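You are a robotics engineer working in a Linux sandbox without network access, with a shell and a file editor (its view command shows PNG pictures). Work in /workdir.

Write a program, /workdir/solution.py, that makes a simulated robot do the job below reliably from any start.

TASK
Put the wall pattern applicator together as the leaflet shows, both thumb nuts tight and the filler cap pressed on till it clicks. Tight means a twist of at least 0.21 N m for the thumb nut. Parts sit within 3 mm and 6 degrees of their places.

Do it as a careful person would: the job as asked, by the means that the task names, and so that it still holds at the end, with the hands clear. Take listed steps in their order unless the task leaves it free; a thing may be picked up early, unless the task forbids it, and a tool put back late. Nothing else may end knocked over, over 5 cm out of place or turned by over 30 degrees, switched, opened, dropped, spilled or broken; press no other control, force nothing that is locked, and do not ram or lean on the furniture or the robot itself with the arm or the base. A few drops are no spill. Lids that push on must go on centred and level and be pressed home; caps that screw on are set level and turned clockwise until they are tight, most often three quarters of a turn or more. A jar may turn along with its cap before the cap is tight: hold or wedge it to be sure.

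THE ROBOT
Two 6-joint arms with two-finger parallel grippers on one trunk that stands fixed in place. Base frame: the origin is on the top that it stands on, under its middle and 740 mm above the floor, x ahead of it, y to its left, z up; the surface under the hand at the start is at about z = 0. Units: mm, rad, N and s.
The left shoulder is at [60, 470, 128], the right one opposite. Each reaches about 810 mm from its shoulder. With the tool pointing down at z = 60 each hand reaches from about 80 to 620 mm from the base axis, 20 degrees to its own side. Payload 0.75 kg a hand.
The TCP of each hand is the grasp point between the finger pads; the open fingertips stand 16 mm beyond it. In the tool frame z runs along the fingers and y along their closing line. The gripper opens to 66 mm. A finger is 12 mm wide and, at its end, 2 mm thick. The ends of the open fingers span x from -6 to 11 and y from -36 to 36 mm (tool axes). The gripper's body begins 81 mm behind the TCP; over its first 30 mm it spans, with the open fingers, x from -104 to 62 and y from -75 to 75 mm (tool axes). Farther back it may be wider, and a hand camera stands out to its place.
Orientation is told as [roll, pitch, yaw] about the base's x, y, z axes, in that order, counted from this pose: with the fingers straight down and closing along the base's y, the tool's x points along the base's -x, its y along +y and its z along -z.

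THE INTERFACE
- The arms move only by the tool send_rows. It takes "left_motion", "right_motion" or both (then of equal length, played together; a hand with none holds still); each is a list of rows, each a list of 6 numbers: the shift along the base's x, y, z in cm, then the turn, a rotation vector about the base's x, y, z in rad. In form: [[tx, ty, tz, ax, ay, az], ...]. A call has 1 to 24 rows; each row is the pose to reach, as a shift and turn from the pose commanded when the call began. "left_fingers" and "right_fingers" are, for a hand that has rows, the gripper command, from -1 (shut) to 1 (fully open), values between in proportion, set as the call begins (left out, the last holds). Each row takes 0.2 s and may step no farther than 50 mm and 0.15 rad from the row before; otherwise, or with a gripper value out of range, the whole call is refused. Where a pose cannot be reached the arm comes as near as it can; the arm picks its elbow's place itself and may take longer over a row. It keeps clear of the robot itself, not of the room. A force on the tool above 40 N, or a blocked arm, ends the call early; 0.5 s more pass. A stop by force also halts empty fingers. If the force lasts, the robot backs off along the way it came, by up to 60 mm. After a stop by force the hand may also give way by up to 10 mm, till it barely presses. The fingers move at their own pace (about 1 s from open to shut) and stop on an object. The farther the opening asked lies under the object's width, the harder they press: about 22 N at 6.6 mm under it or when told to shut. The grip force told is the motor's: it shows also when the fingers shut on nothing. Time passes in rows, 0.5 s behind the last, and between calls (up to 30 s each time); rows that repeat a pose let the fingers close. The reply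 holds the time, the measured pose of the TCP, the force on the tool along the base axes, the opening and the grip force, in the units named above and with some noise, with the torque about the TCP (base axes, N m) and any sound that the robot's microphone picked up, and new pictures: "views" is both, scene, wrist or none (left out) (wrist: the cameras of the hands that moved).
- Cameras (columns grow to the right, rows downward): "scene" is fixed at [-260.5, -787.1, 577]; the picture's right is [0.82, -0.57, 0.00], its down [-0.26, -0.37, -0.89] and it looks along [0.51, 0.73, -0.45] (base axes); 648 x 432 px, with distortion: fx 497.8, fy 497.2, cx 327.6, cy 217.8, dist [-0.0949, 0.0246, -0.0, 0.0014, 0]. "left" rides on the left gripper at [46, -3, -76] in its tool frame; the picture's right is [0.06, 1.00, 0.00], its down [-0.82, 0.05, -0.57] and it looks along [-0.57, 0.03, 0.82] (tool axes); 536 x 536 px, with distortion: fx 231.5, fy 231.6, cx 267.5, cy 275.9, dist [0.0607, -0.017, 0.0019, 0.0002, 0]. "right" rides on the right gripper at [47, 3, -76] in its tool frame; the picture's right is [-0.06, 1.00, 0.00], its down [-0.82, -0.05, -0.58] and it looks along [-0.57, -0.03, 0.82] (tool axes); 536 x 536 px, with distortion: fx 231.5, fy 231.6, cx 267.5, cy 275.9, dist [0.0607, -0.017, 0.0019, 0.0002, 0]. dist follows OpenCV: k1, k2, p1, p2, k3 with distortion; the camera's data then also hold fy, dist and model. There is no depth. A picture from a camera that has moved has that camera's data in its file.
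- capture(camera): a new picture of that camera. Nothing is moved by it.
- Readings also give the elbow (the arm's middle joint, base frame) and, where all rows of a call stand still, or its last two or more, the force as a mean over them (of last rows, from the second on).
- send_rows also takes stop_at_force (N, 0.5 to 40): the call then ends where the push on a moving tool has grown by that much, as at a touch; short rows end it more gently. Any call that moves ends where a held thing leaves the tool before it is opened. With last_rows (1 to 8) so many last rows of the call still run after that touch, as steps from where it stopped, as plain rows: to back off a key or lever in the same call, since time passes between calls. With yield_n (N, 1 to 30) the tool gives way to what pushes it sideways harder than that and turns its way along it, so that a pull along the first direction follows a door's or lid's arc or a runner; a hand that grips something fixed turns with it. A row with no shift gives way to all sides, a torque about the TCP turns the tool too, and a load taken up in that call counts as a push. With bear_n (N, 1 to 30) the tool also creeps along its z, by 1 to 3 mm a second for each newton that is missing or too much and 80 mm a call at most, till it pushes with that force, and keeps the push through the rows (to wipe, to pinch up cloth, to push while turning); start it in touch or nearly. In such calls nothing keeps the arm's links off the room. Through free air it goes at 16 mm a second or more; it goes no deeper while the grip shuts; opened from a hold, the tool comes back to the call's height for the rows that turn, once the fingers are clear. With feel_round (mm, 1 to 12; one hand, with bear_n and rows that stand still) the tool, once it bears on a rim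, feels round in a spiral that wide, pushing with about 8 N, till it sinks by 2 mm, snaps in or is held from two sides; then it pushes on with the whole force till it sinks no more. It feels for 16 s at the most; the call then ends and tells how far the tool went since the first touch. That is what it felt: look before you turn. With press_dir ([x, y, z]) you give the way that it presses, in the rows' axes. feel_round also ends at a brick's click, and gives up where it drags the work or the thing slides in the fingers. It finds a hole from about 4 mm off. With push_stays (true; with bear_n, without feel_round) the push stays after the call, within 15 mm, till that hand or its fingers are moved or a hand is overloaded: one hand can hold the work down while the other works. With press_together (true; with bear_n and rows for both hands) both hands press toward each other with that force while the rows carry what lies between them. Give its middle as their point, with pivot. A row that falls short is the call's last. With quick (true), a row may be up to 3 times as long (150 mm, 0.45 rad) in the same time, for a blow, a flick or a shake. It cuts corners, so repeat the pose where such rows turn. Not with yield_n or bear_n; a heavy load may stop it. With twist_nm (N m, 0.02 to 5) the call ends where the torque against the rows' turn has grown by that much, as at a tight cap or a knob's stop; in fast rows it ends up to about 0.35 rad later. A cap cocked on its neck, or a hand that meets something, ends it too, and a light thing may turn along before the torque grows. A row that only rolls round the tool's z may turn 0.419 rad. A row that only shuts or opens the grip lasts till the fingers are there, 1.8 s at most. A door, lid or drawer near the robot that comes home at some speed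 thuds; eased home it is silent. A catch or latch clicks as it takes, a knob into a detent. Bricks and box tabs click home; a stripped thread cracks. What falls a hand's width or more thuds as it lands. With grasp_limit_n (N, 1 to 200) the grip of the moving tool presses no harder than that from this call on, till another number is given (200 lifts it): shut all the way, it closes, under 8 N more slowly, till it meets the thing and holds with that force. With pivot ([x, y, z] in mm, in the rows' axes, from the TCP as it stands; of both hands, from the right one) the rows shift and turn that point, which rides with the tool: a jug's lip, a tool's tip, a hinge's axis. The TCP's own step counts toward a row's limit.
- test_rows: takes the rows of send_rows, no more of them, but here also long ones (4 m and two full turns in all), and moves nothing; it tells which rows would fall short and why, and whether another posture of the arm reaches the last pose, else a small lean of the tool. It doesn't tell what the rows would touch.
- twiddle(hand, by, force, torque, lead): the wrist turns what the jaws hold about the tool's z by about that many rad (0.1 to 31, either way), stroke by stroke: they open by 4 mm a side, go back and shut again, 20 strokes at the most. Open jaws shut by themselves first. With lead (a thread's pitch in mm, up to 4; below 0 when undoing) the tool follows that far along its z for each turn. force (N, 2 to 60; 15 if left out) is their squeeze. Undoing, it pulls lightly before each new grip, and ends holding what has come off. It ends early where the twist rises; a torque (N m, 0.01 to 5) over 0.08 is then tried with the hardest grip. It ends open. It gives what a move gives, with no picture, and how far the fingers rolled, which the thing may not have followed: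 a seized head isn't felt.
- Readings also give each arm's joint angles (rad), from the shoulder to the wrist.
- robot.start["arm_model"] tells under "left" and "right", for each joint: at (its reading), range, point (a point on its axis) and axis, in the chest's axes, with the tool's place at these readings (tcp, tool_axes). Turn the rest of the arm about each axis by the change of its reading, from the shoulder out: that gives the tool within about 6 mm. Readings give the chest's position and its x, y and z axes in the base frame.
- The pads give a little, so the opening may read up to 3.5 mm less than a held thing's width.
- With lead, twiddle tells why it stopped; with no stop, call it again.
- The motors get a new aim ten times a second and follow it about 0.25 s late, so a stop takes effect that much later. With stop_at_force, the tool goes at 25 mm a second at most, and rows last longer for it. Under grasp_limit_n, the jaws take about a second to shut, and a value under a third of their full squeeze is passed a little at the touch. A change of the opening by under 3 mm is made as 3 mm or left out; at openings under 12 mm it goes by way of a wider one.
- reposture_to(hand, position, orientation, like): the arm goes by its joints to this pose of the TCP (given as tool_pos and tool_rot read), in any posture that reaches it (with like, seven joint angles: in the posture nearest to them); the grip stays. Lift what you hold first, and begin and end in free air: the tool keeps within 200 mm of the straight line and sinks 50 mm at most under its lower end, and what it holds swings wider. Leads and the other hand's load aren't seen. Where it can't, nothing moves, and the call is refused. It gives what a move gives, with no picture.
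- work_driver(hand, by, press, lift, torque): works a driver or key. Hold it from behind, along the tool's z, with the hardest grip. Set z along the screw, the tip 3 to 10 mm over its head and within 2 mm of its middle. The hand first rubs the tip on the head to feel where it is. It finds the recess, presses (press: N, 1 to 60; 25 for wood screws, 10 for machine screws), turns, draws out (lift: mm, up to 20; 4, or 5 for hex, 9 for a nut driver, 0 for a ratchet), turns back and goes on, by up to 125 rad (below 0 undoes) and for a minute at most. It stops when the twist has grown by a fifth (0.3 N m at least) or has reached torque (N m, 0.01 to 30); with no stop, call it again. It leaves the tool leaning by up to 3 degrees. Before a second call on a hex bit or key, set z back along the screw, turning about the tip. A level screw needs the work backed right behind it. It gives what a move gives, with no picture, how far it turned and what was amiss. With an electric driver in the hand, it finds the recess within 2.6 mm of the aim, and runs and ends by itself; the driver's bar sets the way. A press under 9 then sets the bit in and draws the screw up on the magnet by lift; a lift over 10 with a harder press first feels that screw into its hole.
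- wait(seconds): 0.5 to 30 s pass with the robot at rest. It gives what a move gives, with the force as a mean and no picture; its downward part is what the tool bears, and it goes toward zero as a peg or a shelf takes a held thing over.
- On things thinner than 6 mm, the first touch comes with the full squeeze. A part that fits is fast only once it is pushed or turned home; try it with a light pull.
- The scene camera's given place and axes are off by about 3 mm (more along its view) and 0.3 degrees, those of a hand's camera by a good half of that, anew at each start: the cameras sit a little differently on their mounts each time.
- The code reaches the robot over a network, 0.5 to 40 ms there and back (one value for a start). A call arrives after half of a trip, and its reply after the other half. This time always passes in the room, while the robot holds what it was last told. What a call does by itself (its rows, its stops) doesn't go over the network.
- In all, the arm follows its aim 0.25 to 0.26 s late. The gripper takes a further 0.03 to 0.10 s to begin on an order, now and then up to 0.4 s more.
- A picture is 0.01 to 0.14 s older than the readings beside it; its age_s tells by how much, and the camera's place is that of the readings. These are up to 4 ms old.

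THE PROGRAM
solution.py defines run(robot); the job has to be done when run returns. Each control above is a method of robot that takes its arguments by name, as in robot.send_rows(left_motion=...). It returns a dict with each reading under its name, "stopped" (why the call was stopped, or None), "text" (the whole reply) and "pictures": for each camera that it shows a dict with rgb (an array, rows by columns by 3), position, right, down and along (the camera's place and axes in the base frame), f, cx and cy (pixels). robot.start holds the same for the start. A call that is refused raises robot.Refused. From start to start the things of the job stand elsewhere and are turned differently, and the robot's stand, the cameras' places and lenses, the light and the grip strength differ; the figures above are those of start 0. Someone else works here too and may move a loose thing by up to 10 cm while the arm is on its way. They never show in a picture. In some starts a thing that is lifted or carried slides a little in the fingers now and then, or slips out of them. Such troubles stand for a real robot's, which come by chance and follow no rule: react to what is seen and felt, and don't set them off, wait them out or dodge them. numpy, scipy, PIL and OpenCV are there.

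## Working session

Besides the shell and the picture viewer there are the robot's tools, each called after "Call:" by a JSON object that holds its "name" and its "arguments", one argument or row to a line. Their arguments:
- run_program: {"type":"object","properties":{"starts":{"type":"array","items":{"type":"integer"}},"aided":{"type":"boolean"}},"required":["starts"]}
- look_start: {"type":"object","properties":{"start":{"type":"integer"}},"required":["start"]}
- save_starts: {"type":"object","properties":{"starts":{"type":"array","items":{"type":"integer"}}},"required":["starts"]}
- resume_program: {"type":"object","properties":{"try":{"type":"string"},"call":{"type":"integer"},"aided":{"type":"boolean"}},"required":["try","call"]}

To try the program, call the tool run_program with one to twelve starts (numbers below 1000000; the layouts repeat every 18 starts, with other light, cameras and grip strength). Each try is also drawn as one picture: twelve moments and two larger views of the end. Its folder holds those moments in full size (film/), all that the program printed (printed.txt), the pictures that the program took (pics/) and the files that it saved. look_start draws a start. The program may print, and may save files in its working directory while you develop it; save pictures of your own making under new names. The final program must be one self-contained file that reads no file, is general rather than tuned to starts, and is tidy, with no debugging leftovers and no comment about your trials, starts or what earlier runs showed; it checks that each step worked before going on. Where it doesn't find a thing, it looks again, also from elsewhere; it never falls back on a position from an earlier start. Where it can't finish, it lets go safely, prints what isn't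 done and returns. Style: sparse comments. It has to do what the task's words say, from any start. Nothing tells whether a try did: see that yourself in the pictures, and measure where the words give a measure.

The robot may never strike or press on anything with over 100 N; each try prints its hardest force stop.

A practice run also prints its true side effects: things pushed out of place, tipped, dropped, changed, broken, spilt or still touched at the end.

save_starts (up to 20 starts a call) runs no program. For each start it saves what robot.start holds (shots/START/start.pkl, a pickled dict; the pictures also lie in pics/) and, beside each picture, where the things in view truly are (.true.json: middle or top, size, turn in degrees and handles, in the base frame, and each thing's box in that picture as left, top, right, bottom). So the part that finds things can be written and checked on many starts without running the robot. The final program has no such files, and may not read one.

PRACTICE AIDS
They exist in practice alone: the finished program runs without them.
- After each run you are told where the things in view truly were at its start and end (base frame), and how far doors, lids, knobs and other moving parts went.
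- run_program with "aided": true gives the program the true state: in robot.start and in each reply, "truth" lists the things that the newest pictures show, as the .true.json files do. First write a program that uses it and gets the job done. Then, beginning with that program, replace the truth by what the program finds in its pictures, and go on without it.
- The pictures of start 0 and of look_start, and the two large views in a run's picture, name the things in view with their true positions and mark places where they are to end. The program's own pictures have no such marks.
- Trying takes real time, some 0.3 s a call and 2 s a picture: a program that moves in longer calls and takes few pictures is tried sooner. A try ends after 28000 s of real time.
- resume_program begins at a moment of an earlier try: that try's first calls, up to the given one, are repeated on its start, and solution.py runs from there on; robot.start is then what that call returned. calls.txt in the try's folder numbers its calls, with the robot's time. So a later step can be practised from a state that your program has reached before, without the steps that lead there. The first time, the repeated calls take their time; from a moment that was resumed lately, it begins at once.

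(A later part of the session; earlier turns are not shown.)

```bash
cd /workdir; for n in 254 256 257 259 260 261 262; do echo "== $n"; grep -E "TROUBLE|CRASH|FAILED|DROP" runs/032_start$n/log.txt | cut -c1-200 | head -40; done
```

```text
== 254
196 DROP bearing block [ 410.3  -197.33  100.  ]
197 TROUBLE bearing block dropped for the test
221 DROP bearing block [ 394.26 -182.8   121.56]
222 TROUBLE bearing block dropped for the test
252 DROP bearing block [ 370.06 -131.84   76.99]
253 TROUBLE bearing block dropped for the test
281 DROP bearing block [ 149.61 -200.24   37.99]
282 TROUBLE bearing block dropped for the test
291 TROUBLE bearing block there is no room for the hand
337 TROUBLE bearing block it is not where it was
347 TROUBLE bearing block there is no way to hold it
371 TROUBLE bearing block the grip missed
383 TROUBLE bearing block it is not where it was
396 TROUBLE bearing block it is not where it was
405 TROUBLE bearing block it is out of reach
414 TROUBLE bearing block it is out of reach
414 FAILED bearing block it is out of reach
470 TROUBLE bearing block it is not where it was
493 TROUBLE bearing block it slipped out of the fingers
560 TROUBLE bearing block it is not where it was
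575 TROUBLE bearing block there is no way to hold it
== 256
215 DROP bearing block [ 209.14 -250.    100.52]
216 TROUBLE bearing block dropped for the test
318 TROUBLE pattern roller it slipped out of the fingers
446 DROP wiper [394.42  81.97  86.82]
447 TROUBLE wiper dropped for the test
498 TROUBLE wiper it is nowhere to be seen
541 TROUBLE wiper it is not where it was
559 TROUBLE wiper it is not where it was
581 TROUBLE wiper stopped in row 5 (right hand): the force on the tool passed its limit at 40 N (the readings are from after the stop); the commanded pose is now the measured one
602 TROUBLE wiper it is not where it was
655 TROUBLE wiper it is not where it was
669 TROUBLE wiper it is not where it was
721 TROUBLE wiper it is not where it was
735 TROUBLE wiper it is not where it was
751 TROUBLE wiper stopped in row 4 (right hand): the force on the tool passed its limit at 48 N (the readings are from after the stop); the commanded pose is now the measured one
760 TROUBLE wiper stopped in row 4 (right hand): the force on the tool passed its limit at 45 N (the readings are from after the stop); the commanded pose is now the measured one
760 FAILED wiper stopped in row 4 (right hand): the force on the tool passed its limit at 45 N (the readings are from after the stop); the commanded pose is now the measured one
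771 TROUBLE keeper bar stopped in row 7 (right hand): the force on the tool passed its limit at 48 N (the readings are from after the stop); the commanded pose is now the measured one
777 TROUBLE keeper bar it is not where it was
795 TROUBLE keeper bar stopped in row 10 (right hand): the force on the tool passed its limit at 41 N (the readings are from after the stop); the commanded pose is now the measured one
801 TROUBLE keeper bar it is not where it was
998 DROP thumb nut [ 516.83 -277.97   32.26]
999 TROUBLE thumb nut dropped for the test
1125 DROP filler cap [426.92  29.36  90.03]
1126 TROUBLE filler cap dropped for the test
== 257
139 TROUBLE bearing block it slipped out of the fingers
149 TROUBLE bearing block there is no way to hold it
163 TROUBLE bearing block it is not where it was
191 TROUBLE bearing block the fingers do not get down to it
298 TROUBLE bearing block it is not where it was
313 TROUBLE bearing block there is no way to hold it
322 TROUBLE bearing block it is out of reach
489 DROP bearing block [263.66 -27.9   74.74]
490 TROUBLE bearing block dropped for the test
506 TROUBLE bearing block it is not where it was
558 TROUBLE bearing block it is not where it was
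628 TROUBLE bearing block the grip missed
644 TROUBLE bearing block it is not where it was
648 TROUBLE bearing block the arm fell short
651 TROUBLE bearing block the arm fell short
654 TROUBLE bearing block the arm fell short
657 TROUBLE bearing block the arm fell short
660 TROUBLE bearing block the arm fell short
663 TROUBLE bearing block the arm fell short
666 TROUBLE bearing block the arm fell short
666 FAILED bearing block the arm fell short
715 DROP pattern roller [347.25 313.91 140.22]
716 TROUBLE pattern roller dropped for the test
764 TROUBLE pattern roller it is nowhere to be seen
920 DROP keeper bar [ 103.05 -190.29   69.13]
921 TROUBLE keeper bar dropped for the test
986 TROUBLE keeper bar the fingers do not get down to it
1000 TROUBLE keeper bar the fingers do not get down to it
1082 DROP thumb nut [289.31 185.94 104.64]
1083 TROUBLE thumb nut dropped for the test
== 259
88 DROP bearing block [320.91 239.45  78.37]
89 TROUBLE bearing block dropped for the test
102 TROUBLE bearing block it is not where it was
118 TROUBLE bearing block it is not where it was
301 TROUBLE bearing block stopped in row 8 (left hand): the force on the tool passed its limit at 41 N (the readings are from after the stop); the commanded pose is now the measured one
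330 DROP bearing block [285.73 212.65 120.63]
331 TROUBLE bearing block dropped for the test
347 TROUBLE bearing block it is not where it was
382 TROUBLE bearing block stopped in row 10 (left hand): the force on the tool passed its limit at 40 N (the readings are from after the stop); the commanded pose is now the measured one
419 TROUBLE bearing block stopped in row 8 (left hand): the force on the tool passed its limit at 44 N (the readings are from after the stop); the commanded pose is now the measured one
517 DROP bearing block [119.6  140.35  19.22]
518 TROUBLE bearing block dropped for the test
667 TROUBLE bearing block stopped in row 10 (left hand): the force on the tool passed its limit at 40 N (the readings are from after the stop); the commanded pose is now the measured one
693 DROP bearing block [ 79.08 144.64  38.43]
694 TROUBLE bearing block dropped for the test
720 TROUBLE bearing block it slipped out of the fingers
720 FAILED bearing block it slipped out of the fingers
781 TROUBLE bearing block it is not where it was
821 TROUBLE bearing block it is not where it was
841 TROUBLE bearing block the grip missed
896 TROUBLE bearing block it is not where it was
958 TROUBLE bearing block the fingers do not get down to it
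998 TROUBLE bearing block it is not where it was
1017 TROUBLE bearing block there is no way to hold it
1129 TROUBLE bearing block it is not where it was
1153 TROUBLE bearing block the fingers do not get down to it
1180 TROUBLE bearing block the fingers do not get down to it
1194 TROUBLE bearing block the fingers do not get down to it
1210 TROUBLE bearing block the fingers do not get down to it
1223 TROUBLE bearing block it is not where it was
1238 TROUBLE bearing block it is not where it was
1258 TROUBLE bearing block it is not where it was
1268 TROUBLE bearing block it is out of reach
1277 TROUBLE bearing block it is out of reach
1286 TROUBLE bearing block it is out of reach
1295 TROUBLE bearing block it is out of reach
1295 FAILED bearing block it is out of reach
1641 CRASH Traceback (most recent call last):
== 260
86 DROP bearing block [244.27  -5.87 122.42]
87 TROUBLE bearing block dropped for the test
103 TROUBLE bearing block it is not where it was
148 TROUBLE bearing block it is not where it was
307 DROP bearing block [ 417.95 -282.28  128.28]
308 TROUBLE bearing block dropped for the test
322 TROUBLE bearing block it is not where it was
432 TROUBLE bearing block it is not where it was
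458 TROUBLE bearing block the grip missed
492 TROUBLE bearing block the grip missed
516 TROUBLE bearing block the fingers do not get down to it
570 TROUBLE bearing block the grip missed
588 TROUBLE bearing block it is not where it was
620 TROUBLE bearing block the grip missed
649 TROUBLE bearing block the grip missed
663 TROUBLE bearing block there is no way to hold it
677 TROUBLE bearing block there is no way to hold it
706 TROUBLE bearing block the grip missed
720 TROUBLE bearing block it is not where it was
746 TROUBLE bearing block the grip missed
778 TROUBLE bearing block the fingers do not get down to it
793 TROUBLE bearing block the grip missed
807 TROUBLE bearing block it is not where it was
807 FAILED bearing block it is not where it was
972 DROP keeper bar [232.57 -23.12 125.01]
973 TROUBLE keeper bar dropped for the test
1213 DROP filler cap [434.81  21.83 118.34]
1214 TROUBLE filler cap dropped for the test
1231 TROUBLE filler cap it is not where it was
== 261
496 TROUBLE keeper bar it is not at its place
549 DROP keeper bar [ 244.19 -173.96  112.72]
550 TROUBLE keeper bar dropped for the test
564 TROUBLE keeper bar it is not where it was
584 TROUBLE keeper bar it is not where it was
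597 TROUBLE keeper bar it is not where it was
616 TROUBLE keeper bar it is not where it was
635 TROUBLE keeper bar it is not where it was
657 TROUBLE keeper bar there is no room for the hand
669 TROUBLE keeper bar it is not where it was
672 TROUBLE keeper bar the arm fell short
675 TROUBLE keeper bar the arm fell short
678 TROUBLE keeper bar the arm fell short
678 FAILED keeper bar the arm fell short
686 TROUBLE thumb nut there is no room for the hand
689 TROUBLE thumb nut the arm fell short
692 TROUBLE thumb nut the arm fell short
695 TROUBLE thumb nut the arm fell short
698 TROUBLE thumb nut the arm fell short
701 TROUBLE thumb nut the arm fell short
704 TROUBLE thumb nut the arm fell short
707 TROUBLE thumb nut the arm fell short
710 TROUBLE thumb nut the arm fell short
713 TROUBLE thumb nut the arm fell short
716 TROUBLE thumb nut the arm fell short
719 TROUBLE thumb nut the arm fell short
719 FAILED thumb nut the arm fell short
722 TROUBLE thumb nut the arm fell short
725 TROUBLE thumb nut the arm fell short
728 TROUBLE thumb nut the arm fell short
731 TROUBLE thumb nut the arm fell short
734 TROUBLE thumb nut the arm fell short
737 TROUBLE thumb nut the arm fell short
740 TROUBLE thumb nut the arm fell short
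743 TROUBLE thumb nut the arm fell short
746 TROUBLE thumb nut the arm fell short
749 TROUBLE thumb nut the arm fell short
752 TROUBLE thumb nut the arm fell short
755 TROUBLE thumb nut the arm fell short
755 FAILED thumb nut the arm fell short
== 262
86 DROP bearing block [240.91  68.95 121.62]
87 TROUBLE bearing block dropped for the test
102 TROUBLE bearing block there is no way to hold it
232 TROUBLE bearing block it is not where it was
264 TROUBLE bearing block the grip missed
369 TROUBLE bearing block it is not where it was
412 TROUBLE bearing block it is not where it was
438 TROUBLE bearing block the grip missed
455 TROUBLE bearing block there is no way to hold it
487 TROUBLE bearing block the grip missed
502 TROUBLE bearing block it is not where it was
516 TROUBLE bearing block it is not where it was
526 TROUBLE bearing block it is out of reach
535 TROUBLE bearing block it is out of reach
542 TROUBLE bearing block it is out of reach
554 TROUBLE bearing block it is out of reach
616 TROUBLE bearing block stopped in row 7 (right hand): the force on the tool passed its limit at 41 N (the readings are from after the stop); the commanded pose is now the measured one
633 TROUBLE bearing block stopped in row 8 (right hand): the force on the tool passed its limit at 40 N (the readings are from after the stop); the commanded pose is now the measured one
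633 FAILED bearing block stopped in row 8 (right hand): the force on the tool passed its limit at 40 N (the readings are from after the stop); the commanded pose is now the measured one
651 TROUBLE sponge roller it slipped out of the fingers
675 DROP sponge roller [351.49 122.61 134.55]
676 TROUBLE sponge roller dropped for the test
755 TROUBLE scoop roller it slipped out of the fingers
1008 DROP thumb nut [431.55 -15.33 123.6 ]
1009 TROUBLE thumb nut dropped for the test
1061 TROUBLE thumb nut it is nowhere to be seen
1099 TROUBLE thumb nut it is nowhere to be seen
1137 TROUBLE thumb nut it is nowhere to be seen
1179 TROUBLE thumb nut it is not where it was
1188 TROUBLE thumb nut it is not where it was
1202 TROUBLE thumb nut it is not where it was
1219 TROUBLE thumb nut it is not where it was
1232 TROUBLE thumb nut it is not where it was
1246 TROUBLE thumb nut it is not where it was
1259 TROUBLE thumb nut there is no way to hold it
1272 TROUBLE thumb nut it is not where it was
1272 FAILED thumb nut it is not where it was
```

```bash
cd /workdir; cat p/7_job.py
```

```text
# ---------------------------------------------------------------- the job

STEPS = [*((BLOCK, shift(x, s * RAIL, 44)) for s in (1, -1) for x in (52, 0, -52)),
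         (SPONGE, shift(0, 0, 60.5)), (PATTERN, shift(-52, 0, 60.5)), (SCOOP, shift(52, 0, 60.5)),
         (WIPER, shift(SLOT, 0, 40.5)),
         *((BAR, shift(0, s * RAIL, 70)) for s in (1, -1)),
         *((NUT, shift(STUD, s * RAIL, 80)) for s in (1, -1)),
         (CAP, shift(*NECK, TOP))]
SURVEY = [(-15, 260, 0), (35, 200, 0), (85, 240, 0), (88, 410, 0), (60, 400, 0), (52, 480, 25), (30, 480, 25),
          (25, 400, 0), (5, 440, 25)]
FRAME_VIEWS = [(330, 10, 0, 0), (250, 15, -18, -50), (240, 0, 10, -100), (260, 35, 0, -20),
               (250, 15, 18, 50), (240, 0, -10, 100), (240, 20, 0, 150)]
Move = namedtuple("Move", "cost arm hold end")


def rest_pose(arm):
    return around_shoulder(arm, -25, 210, 300)


class Job:
    def __init__(self, robot):
        self.arms = [Arm(robot, side) for side in SIDE]
        self.parts = [Part(kind) for kind, _ in STEPS] + [Part(STAND)]
        self.frame, self.clutter, self.goal = None, [], (None, None)
        self.letdowns = []  # where a kind of part seemed to be and was not
        self.snags = []  # the arms' goals when something went wrong
        self.daring = 0  # by how many mm the hand may now come closer to other things

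    def known(self, *but):
        return [part for part in self.parts if part.known and part not in but]

    def things(self, *but):
        fixed = [*ROBOT, (FRAME, self.frame), (SURROUNDINGS, self.frame)]
        return fixed + [(part.shape, part.pose) for part in self.known(*but)] + [(c, np.eye(4)) for c in self.clutter]

    def blinds(self, *but):
        return [solid for part in self.known(*but) for solid in moved(part.shape.solids, part.pose)]

    # ---- getting to know the place

    def survey(self, arm):
        views = []
        for azimuth, radius, tilt in SURVEY:
            arm.swing(arm.solve(around_shoulder(arm, azimuth, radius, 300, tilt)), opening=66)
            views.append(arm.look())
        arm.swing(arm.solve(rest_pose(arm)))
        return views

    def prepare(self):
        for arm in self.arms:
            arm.swing(arm.solve(rest_pose(arm)), opening=66)
        survey, closer = [], []
        for arm in self.arms:
            survey += self.survey(arm)
            find_mount(arm, survey[-len(SURVEY):])
        for view in survey:
            view.update()
        rough = frame_outline(survey)
        if rough is None:
            raise Trouble("the frame is not to be seen")
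        guesses = [rough @ turn(k * math.pi / 2 * Z) @ shift(-26) for k in range(4)]
        for arm in self.arms:
            for distance, tilt, lean, spin in FRAME_VIEWS:
                q = viewpoint(arm, rough[:3, 3] + TOP * Z, distance, tilt, lean, spin)
                if q is not None:
                    arm.swing(q)
                    closer.append(arm.look())
                    seen = sight_frame(closer[-1], guesses, len(arm.sightings) < 3)
                    if seen is not None:
                        self.frame = calibrate(self.arms, seen if self.frame is None else self.frame)
                        guesses = [self.frame]
            arm.swing(arm.solve(rest_pose(arm)))
            arm.parked = True
            if len(arm.sightings) < 3:
                raise Trouble("the frame is not recognised")
        for view in survey:
            view.update()
            if view.shows(apply(self.frame, FRAME.points)).mean() > 0.5:
                sight_frame(view, guesses, False)
        self.frame = calibrate(self.arms, self.frame)
        for view in survey + closer:
            view.update()
        self.take_stock(Overview(survey + closer))

    def take_stock(self, overview):
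        for kind in SPONGE, PATTERN, SCOOP, STAND, WIPER, BAR, CAP, NUT, BLOCK:
            self.identify([part for part in self.parts if part.kind is kind and not part.known], overview)
        self.clutter = overview.clutter(self.things())

    def identify(self, missing, overview, raised=()):
        """Gives the missing parts, all of one kind, the likeliest poses that no known part explains."""
        if not missing:
            return
        kind, loose = missing[0].kind, [part for part in self.parts if not part.seated]
        blinds = moved(FRAME.solids, self.frame) + self.blinds(*loose)
        found = candidates(kind, len(missing), overview, (*kind.lifts, *raised), self.things(), blinds)
        found += [recognise(kind, [part.pose], overview.views, blinds) for part in missing if part.pose is not None]
        if kind is STAND:
            found += [(merit + 0.25, pose) for merit, pose in candidates(FULL_STAND, 1, overview, (0,), self.things(), blinds)]
        for stand in self.known() if kind is WIPER else []:
            if stand.kind is STAND and (missing[0].pose is None or norm(missing[0].middle - stand.middle) < 90):
                score, pose = recognise(kind, [stand.pose @ shift(z=5.5) @ kind.rests[0]], overview.views,
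                                        blinds + moved(stand.shape.solids, stand.pose))
                found.append((score + 0.15, pose))
        if raised:
            things = self.things(*(part for part in self.parts if part.kind is STAND))
            found = [(merit - 0.2 * (not Part(kind, pose).could_rest(things)), pose) for merit, pose in found]
        found.sort(key=lambda pair: 0.15 * sum(k is kind and norm(at - pair[1][:3, 3]) < 20
                                               for k, at in self.letdowns) - pair[0])
        for merit, pose in found:
            others = [part for part in self.known() if part.kind is not STAND or kind is not WIPER]
            if missing and merit > 0.62 - 0.03 * self.daring and not any(map(Part(kind, pose).meets, others)):
                part, *missing = missing
                part.pose, part.known = pose, True
                trace_log("found", kind.name, merit, part.middle, pose[2, :3], truth_near(part.middle))
                for shape in self.clutter:
                    shape.cloud = shape.cloud[norm(shape.cloud - part.middle, axis=1) > part.shape.radius + 12]

    def seek(self, part):
        """Looks for a part round where it last was, then all over the table."""
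        heights = (10, 24, 45, 60, 80)
        if part.pose is not None:
            point, views = part.middle * [1, 1, 0], []
            arm = min(self.arms, key=lambda arm: norm(point - shoulder(arm.side)))
            for distance, tilt, lean, spin in (320, 0, 0, 0), (280, 10, -15, -70), (280, 10, 15, 70):
                q = viewpoint(arm, point, distance, tilt, lean, spin)
                if q is not None and room(arm.tool(q), 66, self.things()) > 20:
                    self.travel(arm, arm.tool(q), opening=66)
                    views.append(arm.look())
            if views:
                self.identify([part], Overview(views, point[:2], (240, 240)), heights)
        if not part.known:
            for arm in self.arms:
                self.park(arm)
            self.identify([part], Overview([view for arm in self.arms for view in self.survey(arm)]), heights)
        if not part.known:
            part.pose = None
            raise Trouble("it is nowhere to be seen")

    # ---- moving about

    def aloft(self, arm, tool, height):
        """Poses within reach above this one, with hand and load at that height; the nearest first."""
        points = [*finger_corners(arm.width), PALM_CORNERS]
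        if arm.load:
            points.append(apply(arm.held, arm.load.shape.cloud))
        M = shift(z=max(0, height - apply(tool, np.concatenate(points))[:, 2].min())) @ tool
        azimuth = heading(arm, tool[:3, 3])
        shifts = [shift(*turn((azimuth + a * DEG) * Z)[:3, 0] * back) for back in (10, 20, 35, 60, 90, 130)
                  for a in (180, 0, 120, -120)]
        return itertools.islice((S @ M for S in (np.eye(4), *shifts) if arm.reaches(S @ M, 0.05)), 8)

    def gap(self, arm, tool, things):
        """How far the hand and its load stay from the things, up to 15 mm."""
        least = min(15, room(tool, arm.width, things))
        if arm.load:
            points = apply(tool @ arm.held, arm.load.shape.cloud[::5])
            least = min(least, *(clearance(shape.solids, apply(inv(M), points))
                                 for shape, M in things if shape is not GUARD))
        return least

    def route(self, arm, goal):
        """Joint vectors that lead straight to a near goal, or else up, across and down to it."""
        things = self.things(arm.load) + [(OTHER_HAND, other.tool()) for other in self.arms if other is not arm]
        start, dice = arm.tool(), np.random.default_rng(len(self.snags))

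        def clear(path, *ends):
            least = min(self.gap(arm, M, things) for M in ends)
            return all(self.gap(arm, arm.tool(q), things) > min(least, 0.7 * least) - 0.5 - self.daring for q in path)

        def straight(a, b):
            try:
                path = arm.straight(a, b)
            except Trouble:
                return None
            return path if clear(arm.straight(a, b, 12), a, b) else None

        distance, angle = apart(start, goal)
        if distance < 110 and angle < 0.6 and not arm.load and (direct := straight(start, goal)):
            return direct
        for height in 108, 150, 210, 280:
            rise = next((path for up in self.aloft(arm, start, height) if (path := straight(start, up))), None)
            over = next((over for over in self.aloft(arm, goal, height) if straight(over, goal)), None)
            if rise is None or over is None:
                continue
            first, last = rise[-1], arm.solve(over, 0.07)
            vias = first + dice.random((40, 6)) * (last - first)
            vias[:, :3] += dice.normal([0, -0.2, 0.1], 0.2, (40, 3))
            vias = sorted((via for via in vias.clip(LOW, HIGH) if ordinary(arm.side, via)),
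                          key=lambda via: norm(via - first) + norm(via - last))
            for via in None, *vias:
                across = arm.arc(first, last) if via is None else arm.arc(first, via)[:-2] + arm.arc(via, last)
                lowest = min(arm.tool(q)[2, 3] for q in across)
                if lowest > min(arm.tool(first)[2, 3], over[2, 3]) - 20 and clear(across, arm.tool(first), over):
                    return rise[:-2] + across[:-1] + arm.straight(over, goal)
        raise Trouble("there is no clear way")

    def park(self, arm):
        if not arm.parked:
            arm.follow(self.route(arm, rest_pose(arm)))
            arm.parked = True

    def travel(self, arm, goal, **options):
        for other in self.arms:
            if other is not arm and not other.load:
                self.park(other)
        path = self.route(arm, goal)
        arm.parked = False
        arm.follow(path, **options)

    # ---- planning

    def effort(self, arm, tool):
        """The arm's strain at this pose, and more where something like it went wrong before."""
        cost = strain(arm, tool)
        near = [M for other, M in self.snags if other is arm and cost is not None and apart(tool, M)[0] < 40]
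        return cost and cost + sum(1.0 * (apart(tool, M)[1] < 0.15) + 0.6 * (abs(tool[:3, 1] @ M[:3, 1]) > 0.95)
                                   for M in near)

    def moves(self, choice, ends):
        """Every way of either arm to use one of these holds at one of these poses, easiest first."""
        tools = [(hold, end, end @ hold.pose) for hold in choice for end in ends]
        found = [Move(cost + hold.cost, arm, hold, end) for hold, end, tool in tools if workable(tool)
                 for arm in self.arms if (cost := self.effort(arm, tool)) is not None]
        return sorted(found, key=lambda move: move.cost)

    def roomy(self, part, move, seated=False):
        tool, things = move.end @ move.hold.pose, self.things(part)
        if seated:
            return passable(shift(z=part.kind.loose) @ tool, move.hold.width + 3, things, 0, 0.5)
        return passable(tool, move.hold.width + 8, things, table_under(part, move.end), 1 - self.daring)

    def takes(self, part):
        """The moves that could pick the part up; an arm that is already there keeps its way."""
        found = []
        for move in self.moves(part.kind.holds, [part.pose]):
            distance, angle = apart(move.arm.tool(), part.pose @ move.hold.pose)
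            found.append(move._replace(cost=move.cost + min(0.5, distance / 1000 + angle)))
        return sorted(found, key=lambda move: move.cost)

    def straight_in(self, part, takes, puts, limit):
        """The easiest move that both picks the part up and seats it, or None."""
        take = {(move.arm, id(move.hold)): move for move in takes}
        pairs = [(take[put.arm, id(put.hold)], put) for put in puts if (put.arm, id(put.hold)) in take]
        blocked = set()
        for first, put in sorted(pairs, key=lambda pair: pair[0].cost + pair[1].cost):
            if first.cost + put.cost - put.hold.cost < limit and id(put.hold) not in blocked:
                if not self.roomy(part, first):
                    blocked.add(id(put.hold))
                elif self.roomy(part, put, True):
                    return put
        return None

    def some(self, part, moves, count, seated=False):
        return list(itertools.islice((move for move in moves if self.roomy(part, move, seated)), count))

    def places(self, part, rest):
        """Places and turns for the part, lying so, on free table well within both arms' reach."""
        cloud = np.concatenate([apply(M, shape.cloud) for shape, M in self.things(part)])
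        taken, outline = KDTree(cloud[cloud[:, 2] < 120, :2]), apply(rest, part.shape.cloud[::3])
        grid = sorted(itertools.product(range(80, 460, 20), range(-340, 341, 20)), key=lambda p: math.hypot(p[0] - 190, p[1]))
        spots, found = [], []
        for spot in grid:
            if len(spots) < 16 and math.hypot(*spot) > 145 and all(math.dist(spot, other) > 35 for other in spots):
                turned = (shift(*spot) @ turn(yaw * DEG * Z) for yaw in range(0, 360, 30))
                free = [M for M in turned if taken.query(apply(M, outline)[:, :2])[0].min() > 20]
                spots += [spot] * bool(free)
                found += free
        return found

    def relay(self, part, takes, puts):
        """The move to a free place from which the part is easier to seat, turning it upright on the way."""
        def usable(hold, M):
            tool = M @ hold.pose
            return workable(tool) and room(tool, hold.width + 8, [], table_under(part, M)) > 1

        for rest, landing in part.kind.landings:
            level = rest[2, 2]
            if level < part.pose[2, 2] - 0.5:
                break
            firsts = self.some(part, (move for move in takes if usable(move.hold, landing)), 10)
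            if not firsts:
                continue
            seconds = self.some(part, puts, 6, True) if level > 0.5 else [
                Move(hold.cost, arm, hold, rest) for hold in part.kind.holds if usable(hold, rest)
                and any(usable(hold, M) for other, M in part.kind.landings if other[2, 2] > level + 0.5)
                for arm in self.arms][:12]
            options = []
            for place in self.places(part, rest):
                both = [[move._replace(cost=move.cost + cost, end=place @ M) for move in moves
                         if (cost := self.effort(move.arm, place @ M @ move.hold.pose)) is not None]
                        for moves, M in ((firsts, landing), (seconds, rest))]
                if all(both):
                    options.append([min(moves, key=lambda move: move.cost) for moves in both])
            for pair in sorted(options, key=lambda pair: pair[0].cost + pair[1].cost):
                if all(self.roomy(part, move) and room(move.end @ move.hold.pose, 66, ROBOT, -np.inf) > 25
                       for move in pair):
                    return pair[0]
        return None

    def meeting(self, part, takes, puts):
        """The moves of the two arms that pass the wiper from one to the other."""
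        takes, puts, options = self.some(part, takes, 8), self.some(part, puts, None, True), []
        pairs = [(take.cost + put.cost - min(gap, 45) / 15, take, put) for take in takes for put in puts
                 if take.arm is not put.arm and (gap := room(take.hold.pose, 66, [(OTHER_HAND, put.hold.pose)], -np.inf)) > 20]
        for x, y, yaw, roll in itertools.product((220, 300), (-100, 0, 100), range(0, 360, 20), (-45, 45)):
            pose, known = shift(x, y, 190) @ turn(yaw * DEG * Z) @ turn(roll * DEG * Y), {}
            for cost, *pair in pairs:
                for move in pair:
                    if id(move) not in known:
                        known[id(move)] = self.effort(move.arm, pose @ move.hold.pose)
                costs = [known[id(move)] for move in pair]
                if None not in costs:
                    options.append((cost + sum(costs) + 2 * max(costs), pose, *pair))
        for _, pose, take, put in sorted(options, key=lambda option: option[0]):
            if all(room(pose @ move.hold.pose @ shift(z=-back), 66, self.things(part)) > 30
                   for move in (take, put) for back in (0, 90)):
                return take._replace(end=pose), put
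        return None, None

    def plan(self, part, puts, relays):
        """The next move with the part, and the move that seats it if that can follow without setting it down."""
        takes = self.takes(part)
        easy = [move for move in takes if relays or move.cost - move.hold.cost < 3]
        move = put = self.straight_in(part, easy, puts, 5.5)
        if move is None and part.kind is not WIPER and relays < 5:
            move = self.relay(part, takes, puts)
        if move is None:
            move = put = self.straight_in(part, takes, puts, 12)
        if move is None and part.kind is WIPER:
            return self.meeting(part, takes, puts)
        return move, put

    def overlook(self, part):
        """An arm and a pose of its tool from which to have a closer look at the part."""
        tools = [(arm, placed(outward(heading(arm, part.middle), tilt * DEG), part.middle + 15 * Z))
                 for arm in self.arms for tilt in (-30, 0, 25, 50)]
        tools = [(cost + 3 * (room(tool, 66, ROBOT, -np.inf) < 5), arm, tool) for arm, tool in tools
                 if (cost := self.effort(arm, tool)) is not None]
        if not tools:
            self.doubt(part)
            raise Trouble("it is out of reach")
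        return min(tools, key=lambda option: option[0])[1:]
```

```bash
cd /workdir; cat p/7_job2.py p/8_run.py
```

```text
    # ---- handling

    def sight(self, arm, part, tool):
        """Measures the part from two places on the way down to it."""
        sides = ((50, 30), (50, -30), (50, 0)) if part.kind.long else ((0, 60), (0, -60), (50, 0), (-50, 0))
        aside = [shift(z=65) @ tool @ shift(x, y, -back) for back in (15, 60) for x, y in (*sides, (0, 0))]
        above = [shift(z=z) @ tool @ shift(z=-back) for z, back in ((35, 0), (30, 15), (50, 0), (50, 30))]
        self.goal, views = (arm, tool), []

        def masked(M):
            points = apply(inv(M) @ part.pose, part.shape.cloud)
            return hidden(finger_solids(66), arm.mount[:3, 3], points, 2).mean() > 0.3

        for poses, least in (aside, 15), (above, 6):
            for M in sorted((M for M in poses if arm.reaches(M) and room(M, 66, self.things()) > least), key=masked)[:3]:
                with suppress(Trouble):
                    self.travel(arm, M, opening=66)
                    views.append(arm.look())
                    break
        if not views:
            self.doubt(part)
            raise Trouble("there is no room for the hand")
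        blinds = self.blinds(part)
        found = measure(part, views, blinds)
        fits = [fit(part.shape, found.pose, [view], [0.7] * 3 + [0.01] * 3, (3, 2, 1.5), blinds) for view in views]
        scores = [found.score for found in fits]
        trace_log("pick", part, views[-1], found, log(inv(part.pose) @ found.pose))
        trace_log("last", np.array(scores), fits[-1].pose[:3, 3] - found.pose[:3, 3], found.pose[:3, 3], truth_near(apply(found.pose, part.shape.middle)))
        if min(scores) < 0.4 or np.mean(scores) < (0.5 if part.kind is NUT else 0.55):
            self.doubt(part)
            raise Trouble("it is not where it was")
        part.pose = min((fits[-1].pose @ twin for twin in part.kind.twins), key=lambda M: apart(M, part.pose)[1])

    def doubt(self, part):
        part.known = False
        self.letdowns.append((part.kind, part.pose[:3, 3]))

    def pick(self, arm, part, hold, offered=False):
        tool, things, table = part.pose @ hold.pose, self.things(part), table_under(part, part.pose)
        self.goal, way = (arm, tool), way_out(tool)
        openings = [44] if offered else [min(66, hold.width + more) for more in (16, 12, 8)]
        opening = max(openings, key=lambda width: min(4, round(room(tool, width, things, table), 1)))
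        above = (apply(part.pose, part.shape.cloud) @ way).max() - apply(tool, TIPS) @ way
        above = 22 if offered else min(above, 24) + 3 if opening < hold.width + 16 else 12
        arm.grip(opening)
        self.travel(arm, shift(*max(28, above + 8) * way) @ tool)
        arm.line(shift(*(above + 5) * way) @ tool, 10)
        miss = arm.align(shift(*above * way) @ tool, PADS, 0.8)
        edgewise = hold.width > 40 and part.kind is WIPER  # the thin blade is caught only with the tips on the table
        arm.slide(-(above + miss @ way - 2) * way)

        def lag():
            return (apply(arm.tool(), PADS) - apply(tool, PADS)) @ way

        for _ in range(4):
            if (edgewise or lag() > 1.2) and not arm.meets(way):
                arm.slide(-(2 if edgewise else min(lag(), 2.5)) * way)
        trace_log("down", lag(), arm.force @ way)
        if lag() > 4 and not edgewise:
            raise Trouble("the fingers do not get down to it")
        if edgewise or arm.meets(way):
            arm.relax()
        arm.grip(0)
        trace_log("gripped", arm.width, arm.squeeze, log(inv(tool) @ arm.tool()), arm.force)
        if not hold.width - 4 < arm.width < hold.width + 2:
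            arm.grip(opening)
            self.doubt(part)
            raise Trouble("the grip missed")
        slip = log(shift(*-PADS) @ inv(arm.tool()) @ tool @ shift(*PADS)) * [1, 0, not edgewise, 0, 1, 0]
        arm.load, arm.hold, arm.origin = part, hold, part.pose
        arm.held = shift(*PADS) @ exp(slip) @ shift(*-PADS) @ inv(hold.pose)

    def see_load(self, arm, view):
        """Measures how the part sits in the fingers; it may have slid down a little."""
        part, across, up = arm.load, view.tool[:3, 1], way_out(view.tool)
        pads = shift(*apply(view.tool, (2, 0, 11)))
        pads[:3, :3] = np.c_[np.cross(across, up), across, up]
        options = dict(blinds=moved(FRAME.solids, self.frame), axes=pads)
        guess = view.tool @ arm.held
        found = fit(part.shape, guess, [view], [0.4, 0.2, 0.4, 0.006, 0.015, 0.006], (3, 2, 1.5), **options)
        if found.score < 0.8 or part.kind.long:
            aside, swing = ((0,), 0.04) if part.kind.long else ((-2.5, 0, 2.5), 0.07)
            slides = [pads @ shift(x, 0, z) @ turn(k * swing * Y) @ inv(pads) @ guess
                      for x in aside for z in (2, 0, -2.5, -5) for k in (-1, 0, 1)]
            other = best_fit(part.shape, slides, [view], [0.3 * len(aside), 0.2, 1.5, 0.006, 0.04, 0.006], **options)
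            trace_log("slide?", part, view, other, log(inv(pads) @ other.pose @ inv(guess) @ pads))
            if other.score > found.score + 0.1 and evidence(other) > evidence(found):
                found = other
        trace_log("load", part, view, found, log(inv(pads) @ found.pose @ inv(guess) @ pads))
        arm.held = inv(view.tool) @ found.pose
        part.pose = found.pose

    def see_frame(self, view):
        found = fit(FRAME, self.frame, [view], [1.5, 1.5, 1.5, 0.004, 0.004, 0.004], blinds=self.blinds(),
                    axes=placed(np.eye(4), view.tool[:3, 3]))
        trace_log("frame", None, view, found, log(inv(view.tool) @ found.pose @ inv(self.frame) @ view.tool))
        return found.pose

    def release(self, arm, gap):
        arm.load = None
        for _ in range(2):
            with suppress(Trouble):
                arm.grip(max(arm.width, arm.hold.width + gap))
                return arm.withdraw(30)

    def let_down(self, arm, ground):
        """Lowers the load until something bears it, at that level or below, and lets go."""
        part = arm.load
        for _ in range(160):
            before = part.pose[2, 3]
            arm.slide(-2.5 * Z)
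            bottom = apply(part.pose, part.shape.cloud)[:, 2].min()
            if bottom < -7 or before - part.pose[2, 3] < 1.2 and (bottom < ground or arm.force[2] > 14):
                trace_log("put", bottom, arm.force)
                arm.relax()
                return self.release(arm, 12)
        raise Trouble("nothing bears it")

    def put_down(self, arm, pose):
        part = arm.load
        self.goal = arm, pose @ inv(arm.held)
        self.travel(arm, shift(z=20) @ pose @ inv(arm.held))
        self.see_load(arm, arm.look())
        arm.line(shift(z=8) @ pose @ inv(arm.held), 10)
        self.let_down(arm, apply(pose, part.shape.cloud)[:, 2].min() + 4)
        part.pose = placed(pose, (*part.pose[:2, 3], pose[2, 3]))

    def hand_over(self, giver, pose, taker, hold):
        part = giver.load
        self.goal = giver, pose @ inv(giver.held)
        self.travel(giver, pose @ inv(giver.held))
        self.see_load(giver, giver.look())
        tool = part.pose @ hold.pose
        self.goal = taker, tool
        self.travel(taker, tool @ shift(30, 0, -90), opening=66)
        views = [taker.look()]
        taker.line(tool @ shift(z=-35))
        views.append(taker.look())
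        guesses = [part.pose @ shift(x, y, z) for x, y, z in itertools.product((-4, 0, 4), (-4, 0, 4), (-2, 2))]
        found = best_fit(part.shape, guesses, views, [4, 4, 2, 0.03, 0.1, 0.03], axes=part.pose @ shift(z=30),
                         blinds=moved(finger_solids(giver.width), giver.tool()))
        trace_log("offered", part, views[-1], found, log(inv(part.pose) @ found.pose))
        trace_log("true", part.middle, truth_near(part.middle))
        if found.score > 0.5:
            part.pose = found.pose
        self.pick(taker, part, hold, offered=True)
        giver.load = taker.origin = None
        giver.grip(66)
        giver.withdraw(60, -giver.tool()[:3, 2])
        taker.withdraw(30)

    def fetch(self, part, seat):
        """Takes the part in a grip that suits its seat; returns the arm and the seat as turned for that grip."""
        puts = self.moves(part.kind.grips, [self.frame @ seat @ twin for twin in part.kind.twins])
        sighted, relays, daring = [], 0, self.daring
        for _ in range(16):
            if not part.known:
                self.seek(part)
            for self.daring in range(daring, 5, 2):
                move, put = self.plan(part, puts, relays)
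                if move:
                    break
            if move is None and sighted:
                self.doubt(part)
                raise Trouble("there is no way to hold it")
            arm, tool = (move.arm, part.pose @ move.hold.pose) if move else self.overlook(part)
            trace_log("plan", part.kind.name, move is put, arm.side, tool[2, :3], *([move.cost, move.end[:3, 3], move.end[2, :3]] if move else []))
            gaps = [apart(M, tool) if other is arm else (np.inf, 0) for other, M in sighted]
            if not gaps or gaps[-1][0] > 25 or gaps[-1][1] > 0.6:
                before = part.pose
                self.sight(arm, part, tool)
                sighted.append((arm, tool))
                # what is measured depends a little on the posture, so a move that comes up again is kept
                again = any(distance < 50 and angle < 0.2 for distance, angle in gaps[:-1])
                if not (move and again and apart(before, part.pose)[1] < 0.25):
                    continue
            self.pick(arm, part, move.hold)
            arm.withdraw(25)
            if put is None:
                self.put_down(arm, move.end)
                sighted, relays = [], relays + 1
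                continue
            if put is not move:
                self.hand_over(arm, move.end, put.arm, put.hold)
            return put.arm, inv(self.frame) @ put.end
        raise Trouble("there is no way to bring it")

    # ---- putting parts in

    def line_up(self, arm, seat):
        """Brings the load above its seat and returns that seat as seen from there."""
        height = arm.load.kind.entry
        self.goal = arm, self.frame @ seat @ inv(arm.held)
        self.travel(arm, shift(z=height + 14) @ self.frame @ seat @ inv(arm.held))
        view = arm.look()
        self.see_load(arm, view)
        goal = self.see_frame(view) @ seat
        arm.line(shift(z=height + 7) @ goal @ inv(arm.held), 10)
        return goal

    def insert(self, arm, seat):
        """Gets the load started in its seat and returns where that seat is."""
        part, entry = arm.load, arm.load.kind.entry

        def entered():
            trace_log("entered", log(inv(goal) @ part.pose) * [1, 1, 1, 57, 57, 57], arm.force)
            off = (inv(goal) @ part.pose)[:3, 3]
            return arm.clicked or off[2] < entry - 2.8 and norm(off[:2]) < 7

        arm.clicked = False
        step = 3.5 if part.kind in ROLLERS else 1.3
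        for k, offset in enumerate([(0, 0), (0, 0), (0, step), (0, -step), (1.3, 0), (-1.3, 0)]):
            if k % 4 == 0:
                goal = self.line_up(arm, seat)
            miss = arm.align(goal @ shift(*offset, entry + 2.5) @ inv(arm.held), arm.held[:3, 3],
                             angle=min(0.02, 0.5 / part.shape.radius))
            trace_log("aligned", miss, log(inv(goal) @ part.pose)[3:] / DEG)
            arm.slide(-(7.5 + miss[2]) * Z)
            if entered():
                return goal
            arm.lower(3)
            if entered():
                return goal
            if part.kind in (WIPER, BAR) or k in (1, 5) and part.kind not in ROLLERS:
                arm.send([arm.command] * 2, bear_n=6, feel_round=4, press_dir=[0, 0, -1])
                trace_log("felt", log(inv(goal) @ part.pose) * [1, 1, 1, 57, 57, 57], arm.force, say(arm))
                if entered():
                    return goal
            arm.line(shift(z=entry + 7) @ goal @ inv(arm.held), 10)
        raise Trouble("it does not go in")

    def rub(self, arm, goal, sway):
        """Moves the load to and fro along its length, so that an end that rests on the frame drops in."""
        start = shift(z=-2) @ goal @ inv(arm.held)
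        path = [arm.solve(shift(*k * sway / 3 * goal[:3, 1]) @ start, 0.07)
                for k in (0, 1, 2, 3, 3, 1, -1, -2, -3, -3, -1, 0, 0)]
        arm.follow([arm.q if q is None else q for q in path])
        trace_log("rubbed", log(inv(goal) @ arm.load.pose) * [1, 1, 1, 57, 57, 57], arm.force)

    def sink(self, arm, goal):
        part = arm.load

        def height():
            return part.pose[2, 3] - goal[2, 3] - part.kind.loose

        arm.lower(height())
        trace_log("sunk", log(inv(goal) @ part.pose) * [1, 1, 1, 57, 57, 57], arm.force)
        if part.kind in ROLLERS:
            self.rub(arm, goal, 3)
        for _ in range(2):
            if height() > 1.5:
                arm.lower(3)
                trace_log("more", log(inv(goal) @ part.pose) * [1, 1, 1, 57, 57, 57], arm.force)
        if height() > 2.5 and part.kind in (*ROLLERS, WIPER):
            self.rub(arm, goal, 7)
        arm.relax()

    def screw_down(self, arm, seat, goal):
        """Runs the nut down its stud stroke by stroke until it meets the bar, then tightens it."""
        nut, turned, stops = arm.load, 0, 0
        arm.lower(5)
        arm.load, nut.pose = None, goal
        while turned < 56 and stops < 3:
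            start, met = arm.q[5], False
            try:
                arm.roll(2.7 - SIDE[arm.side] * start, 0.4 if turned < 27 else 0.23, twist_nm=0.12)
            except Trouble:
                met = True
            turned, stops = turned + max(1, abs(arm.q[5] - start)), stops + met
            nut.fast = turned > 6
            trace_log("stroke", turned, apply(inv(goal) @ arm.tool(), TIPS), arm.width, met, arm.stopped)
            if met or turned < 6:
                arm.relax()
            for torque in (0.3, 0.3, 0.28, 0.25) if met else ():
                self.regrip(arm, nut, seat, goal, -1.0, 0)
                tight = arm.tighten(torque)
                trace_log("tight", torque, say(arm), apply(inv(goal) @ arm.tool(), TIPS), truth_near(nut.middle))
                if tight:
                    return
            self.regrip(arm, nut, seat, goal, -2.7, 2)
        nut.fast = stops > 0
        raise Trouble("the nut does not get tight" if nut.fast else "the nut does not take the thread")

    def regrip(self, arm, nut, seat, goal, wrist, within):
        """Lets go of the nut, winds the wrist back to that angle and grips it again, upright and centred."""
        width, centre = arm.hold.width, goal[:3, 3] + 24 * Z
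        for _ in range(3):
            with suppress(Trouble):
                if arm.width < width + 8:
                    arm.grip(width + 12)
                astray = norm(arm.tool()[:3, 3] - centre) > 5
                if astray:
                    arm.withdraw(25)
                arm.roll(wrist - SIDE[arm.side] * arm.q[5], 0.4, opening=width + 12)
                upright = placed(turn(np.cross(arm.tool()[:3, 2], -Z)) @ arm.tool(), centre)
                for z in (20, 4) if astray else ():
                    arm.line(shift(z=z) @ upright, 10)
                if astray or norm((apply(arm.tool(), TIPS) - centre)[:2]) > within:
                    arm.align(upright, PADS, 0.7)
                arm.grip(0)
                if arm.width > width - 4:
                    return
            self.release(arm, 12)
            self.locate(arm, nut, seat)
        raise Trouble("the fingers do not get hold of the nut")

    def press_home(self, arm, cap, seat):
        """Presses on the middle of the cap with the shut fingertips until it clicks."""
        for _ in range(4):
            if arm.clicked:
                break
            self.locate(arm, cap, seat)
            top = apply(cap.pose, (0, 0, 16))
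            tool = min((placed(outward(heading(arm, top), tilt * DEG), top) @ shift(*-FINGER[1])
                        for tilt in (15, 25, 35, 45)), key=lambda M: strain(arm, M) or np.inf)
            self.travel(arm, shift(z=20) @ tool, opening=0)
            with suppress(Trouble):
                arm.align(shift(z=5) @ tool, FINGER[1])
                arm.slide(-7 * Z)
                while not arm.clicked and arm.force[2] < 37 and apply(arm.tool(), FINGER[1])[2] > top[2] - 9:
                    arm.play([arm.aim() + arm.spring(FINGER[1], -4 * Z)] * 3)
                    trace_log("press", apply(arm.tool(), FINGER[1]) - top, arm.force, say(arm))
            with suppress(Trouble):
                arm.relax()
                arm.withdraw(35)
                arm.grip(66)
        cap.fast = arm.clicked
        if not cap.fast:
            raise Trouble("the cap does not click")

    def locate(self, arm, part, seat, within=12.0):
        """Looks, if need be from several sides, at a part in its seat; tells whether it is down within so many mm."""
        start, views, cloud = arm.tool(), [], part.shape.cloud
        blinds = moved(FRAME.solids, self.frame) + self.blinds(part)
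        tip = 0.07 * Y * (part.kind is WIPER) + 0.05 * X * (part.kind in ROLLERS)
        for aside in 0, 45, -45:
            if aside:
                with suppress(Trouble):
                    self.travel(arm, shift(z=30) @ start @ shift(30 * part.kind.long, aside), opening=66)
            views.append(arm.look())
            if not aside:
                goal = self.see_frame(views[0]) @ seat
            guesses = [goal @ shift(z=z + 8) @ turn(k * tip) @ shift(z=-8)
                       for z in (0, 3, 6, 9) for k in ((0, -1, 1) if tip.any() else (0,))]
            found = best_fit(part.shape, guesses, views, [0.6, 0.6, 4, 0.03, 0.03, 0.02], blinds=blinds)
            height = (apply(found.pose, cloud) - apply(goal, cloud))[:, 2].max()
            trace_log("seen", part, views[-1], found, log(inv(goal) @ found.pose))
            if found.score > (0.7 if part.kind is WIPER and not aside else 0.5) and -4 < height < within:
                break
        trace_log("truth", truth_near(apply(goal, part.shape.middle)))
        part.pose = found.pose
        if found.score < 0.45:
            part.known = part.fast = False
            raise Trouble("it is not at its place")
        return height < within

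    def seat(self, part, seat):
        arm, seat = self.fetch(part, seat)
        goal = self.insert(arm, seat)
        if part.kind is NUT:
            self.screw_down(arm, seat, goal)
        else:
            with suppress(Trouble):
                self.sink(arm, goal)
        self.release(arm, 6)
        if part.kind is CAP:
            self.press_home(arm, part, seat)
        if not self.locate(arm, part, seat, 6 if part.kind.long else 3.5):
            raise Trouble("it is not all the way down")
        part.pose, part.seated = self.frame @ seat, True

    def mount(self, kind, seat):
        """Puts a part of that kind into the seat, trying again after a mishap."""
        point, self.snags = apply(self.frame @ seat, (0, 0, 0)), []
        for attempt in range(12):
            loose = [part for part in self.parts if part.kind is kind and not part.seated]
            part = min(loose, key=lambda part: (part.known, norm(part.middle - point) if part.known else 0))
            self.daring = min(4, max(0, attempt - 1))
            try:
                return self.seat(part, seat)
            except Trouble as trouble:
                trace_log("TROUBLE", kind.name, trouble)
                if attempt == 11 or part.fast:
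                    raise
                self.snags.append(self.goal)
                self.empty_hands()

    def empty_hands(self):
        """Backs the hands out and sets down what they hold."""
        for arm in sorted(self.arms, key=lambda arm: arm.load is not None):
            with suppress(Trouble):
                if not arm.parked:
                    arm.relax()
                    if not arm.load:
                        arm.grip(min(66, arm.width + 8))
                    if self.gap(arm, arm.tool(), self.things(arm.load)) < 15:
                        arm.withdraw(35)
            if arm.load:
                self.set_aside(arm)

    def set_aside(self, arm):
        """Sets the load down on free table, else where it came from, else right below."""
        part = arm.load
        rest = max(part.kind.rests, key=lambda M: -(M @ inv(arm.held))[2, 2] + 0.3 * M[2, 2])
        free, back = [M @ rest for M in self.places(part, rest)], [] if arm.origin is None else [arm.origin]
        for poses in (back, free) if part.kind in ROLLERS else (free, back):
            for move in self.some(part, (move for move in self.moves([arm.hold], poses) if move.arm is arm), 2):
                with suppress(Trouble):
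                    if arm.load:
                        self.put_down(arm, move.end)
        if arm.load:
            part.known = False
            with suppress(Trouble):
                self.let_down(arm, 4)
        if arm.load:
            raise Trouble("there is nowhere to set it down")


def run(robot):
    job, done = Job(robot), 0
    try:
        job.prepare()
        for kind, seat in STEPS:
            job.mount(kind, seat)
            done += 1
    except Trouble as trouble:
        print(f"Stopped: {trouble}. Not done:", ", ".join(kind.name for kind, _ in STEPS[done:]))
        with suppress(Trouble):
            job.empty_hands()
    for arm in job.arms:
        if job.frame is not None:
            with suppress(Trouble):
                job.park(arm)
```

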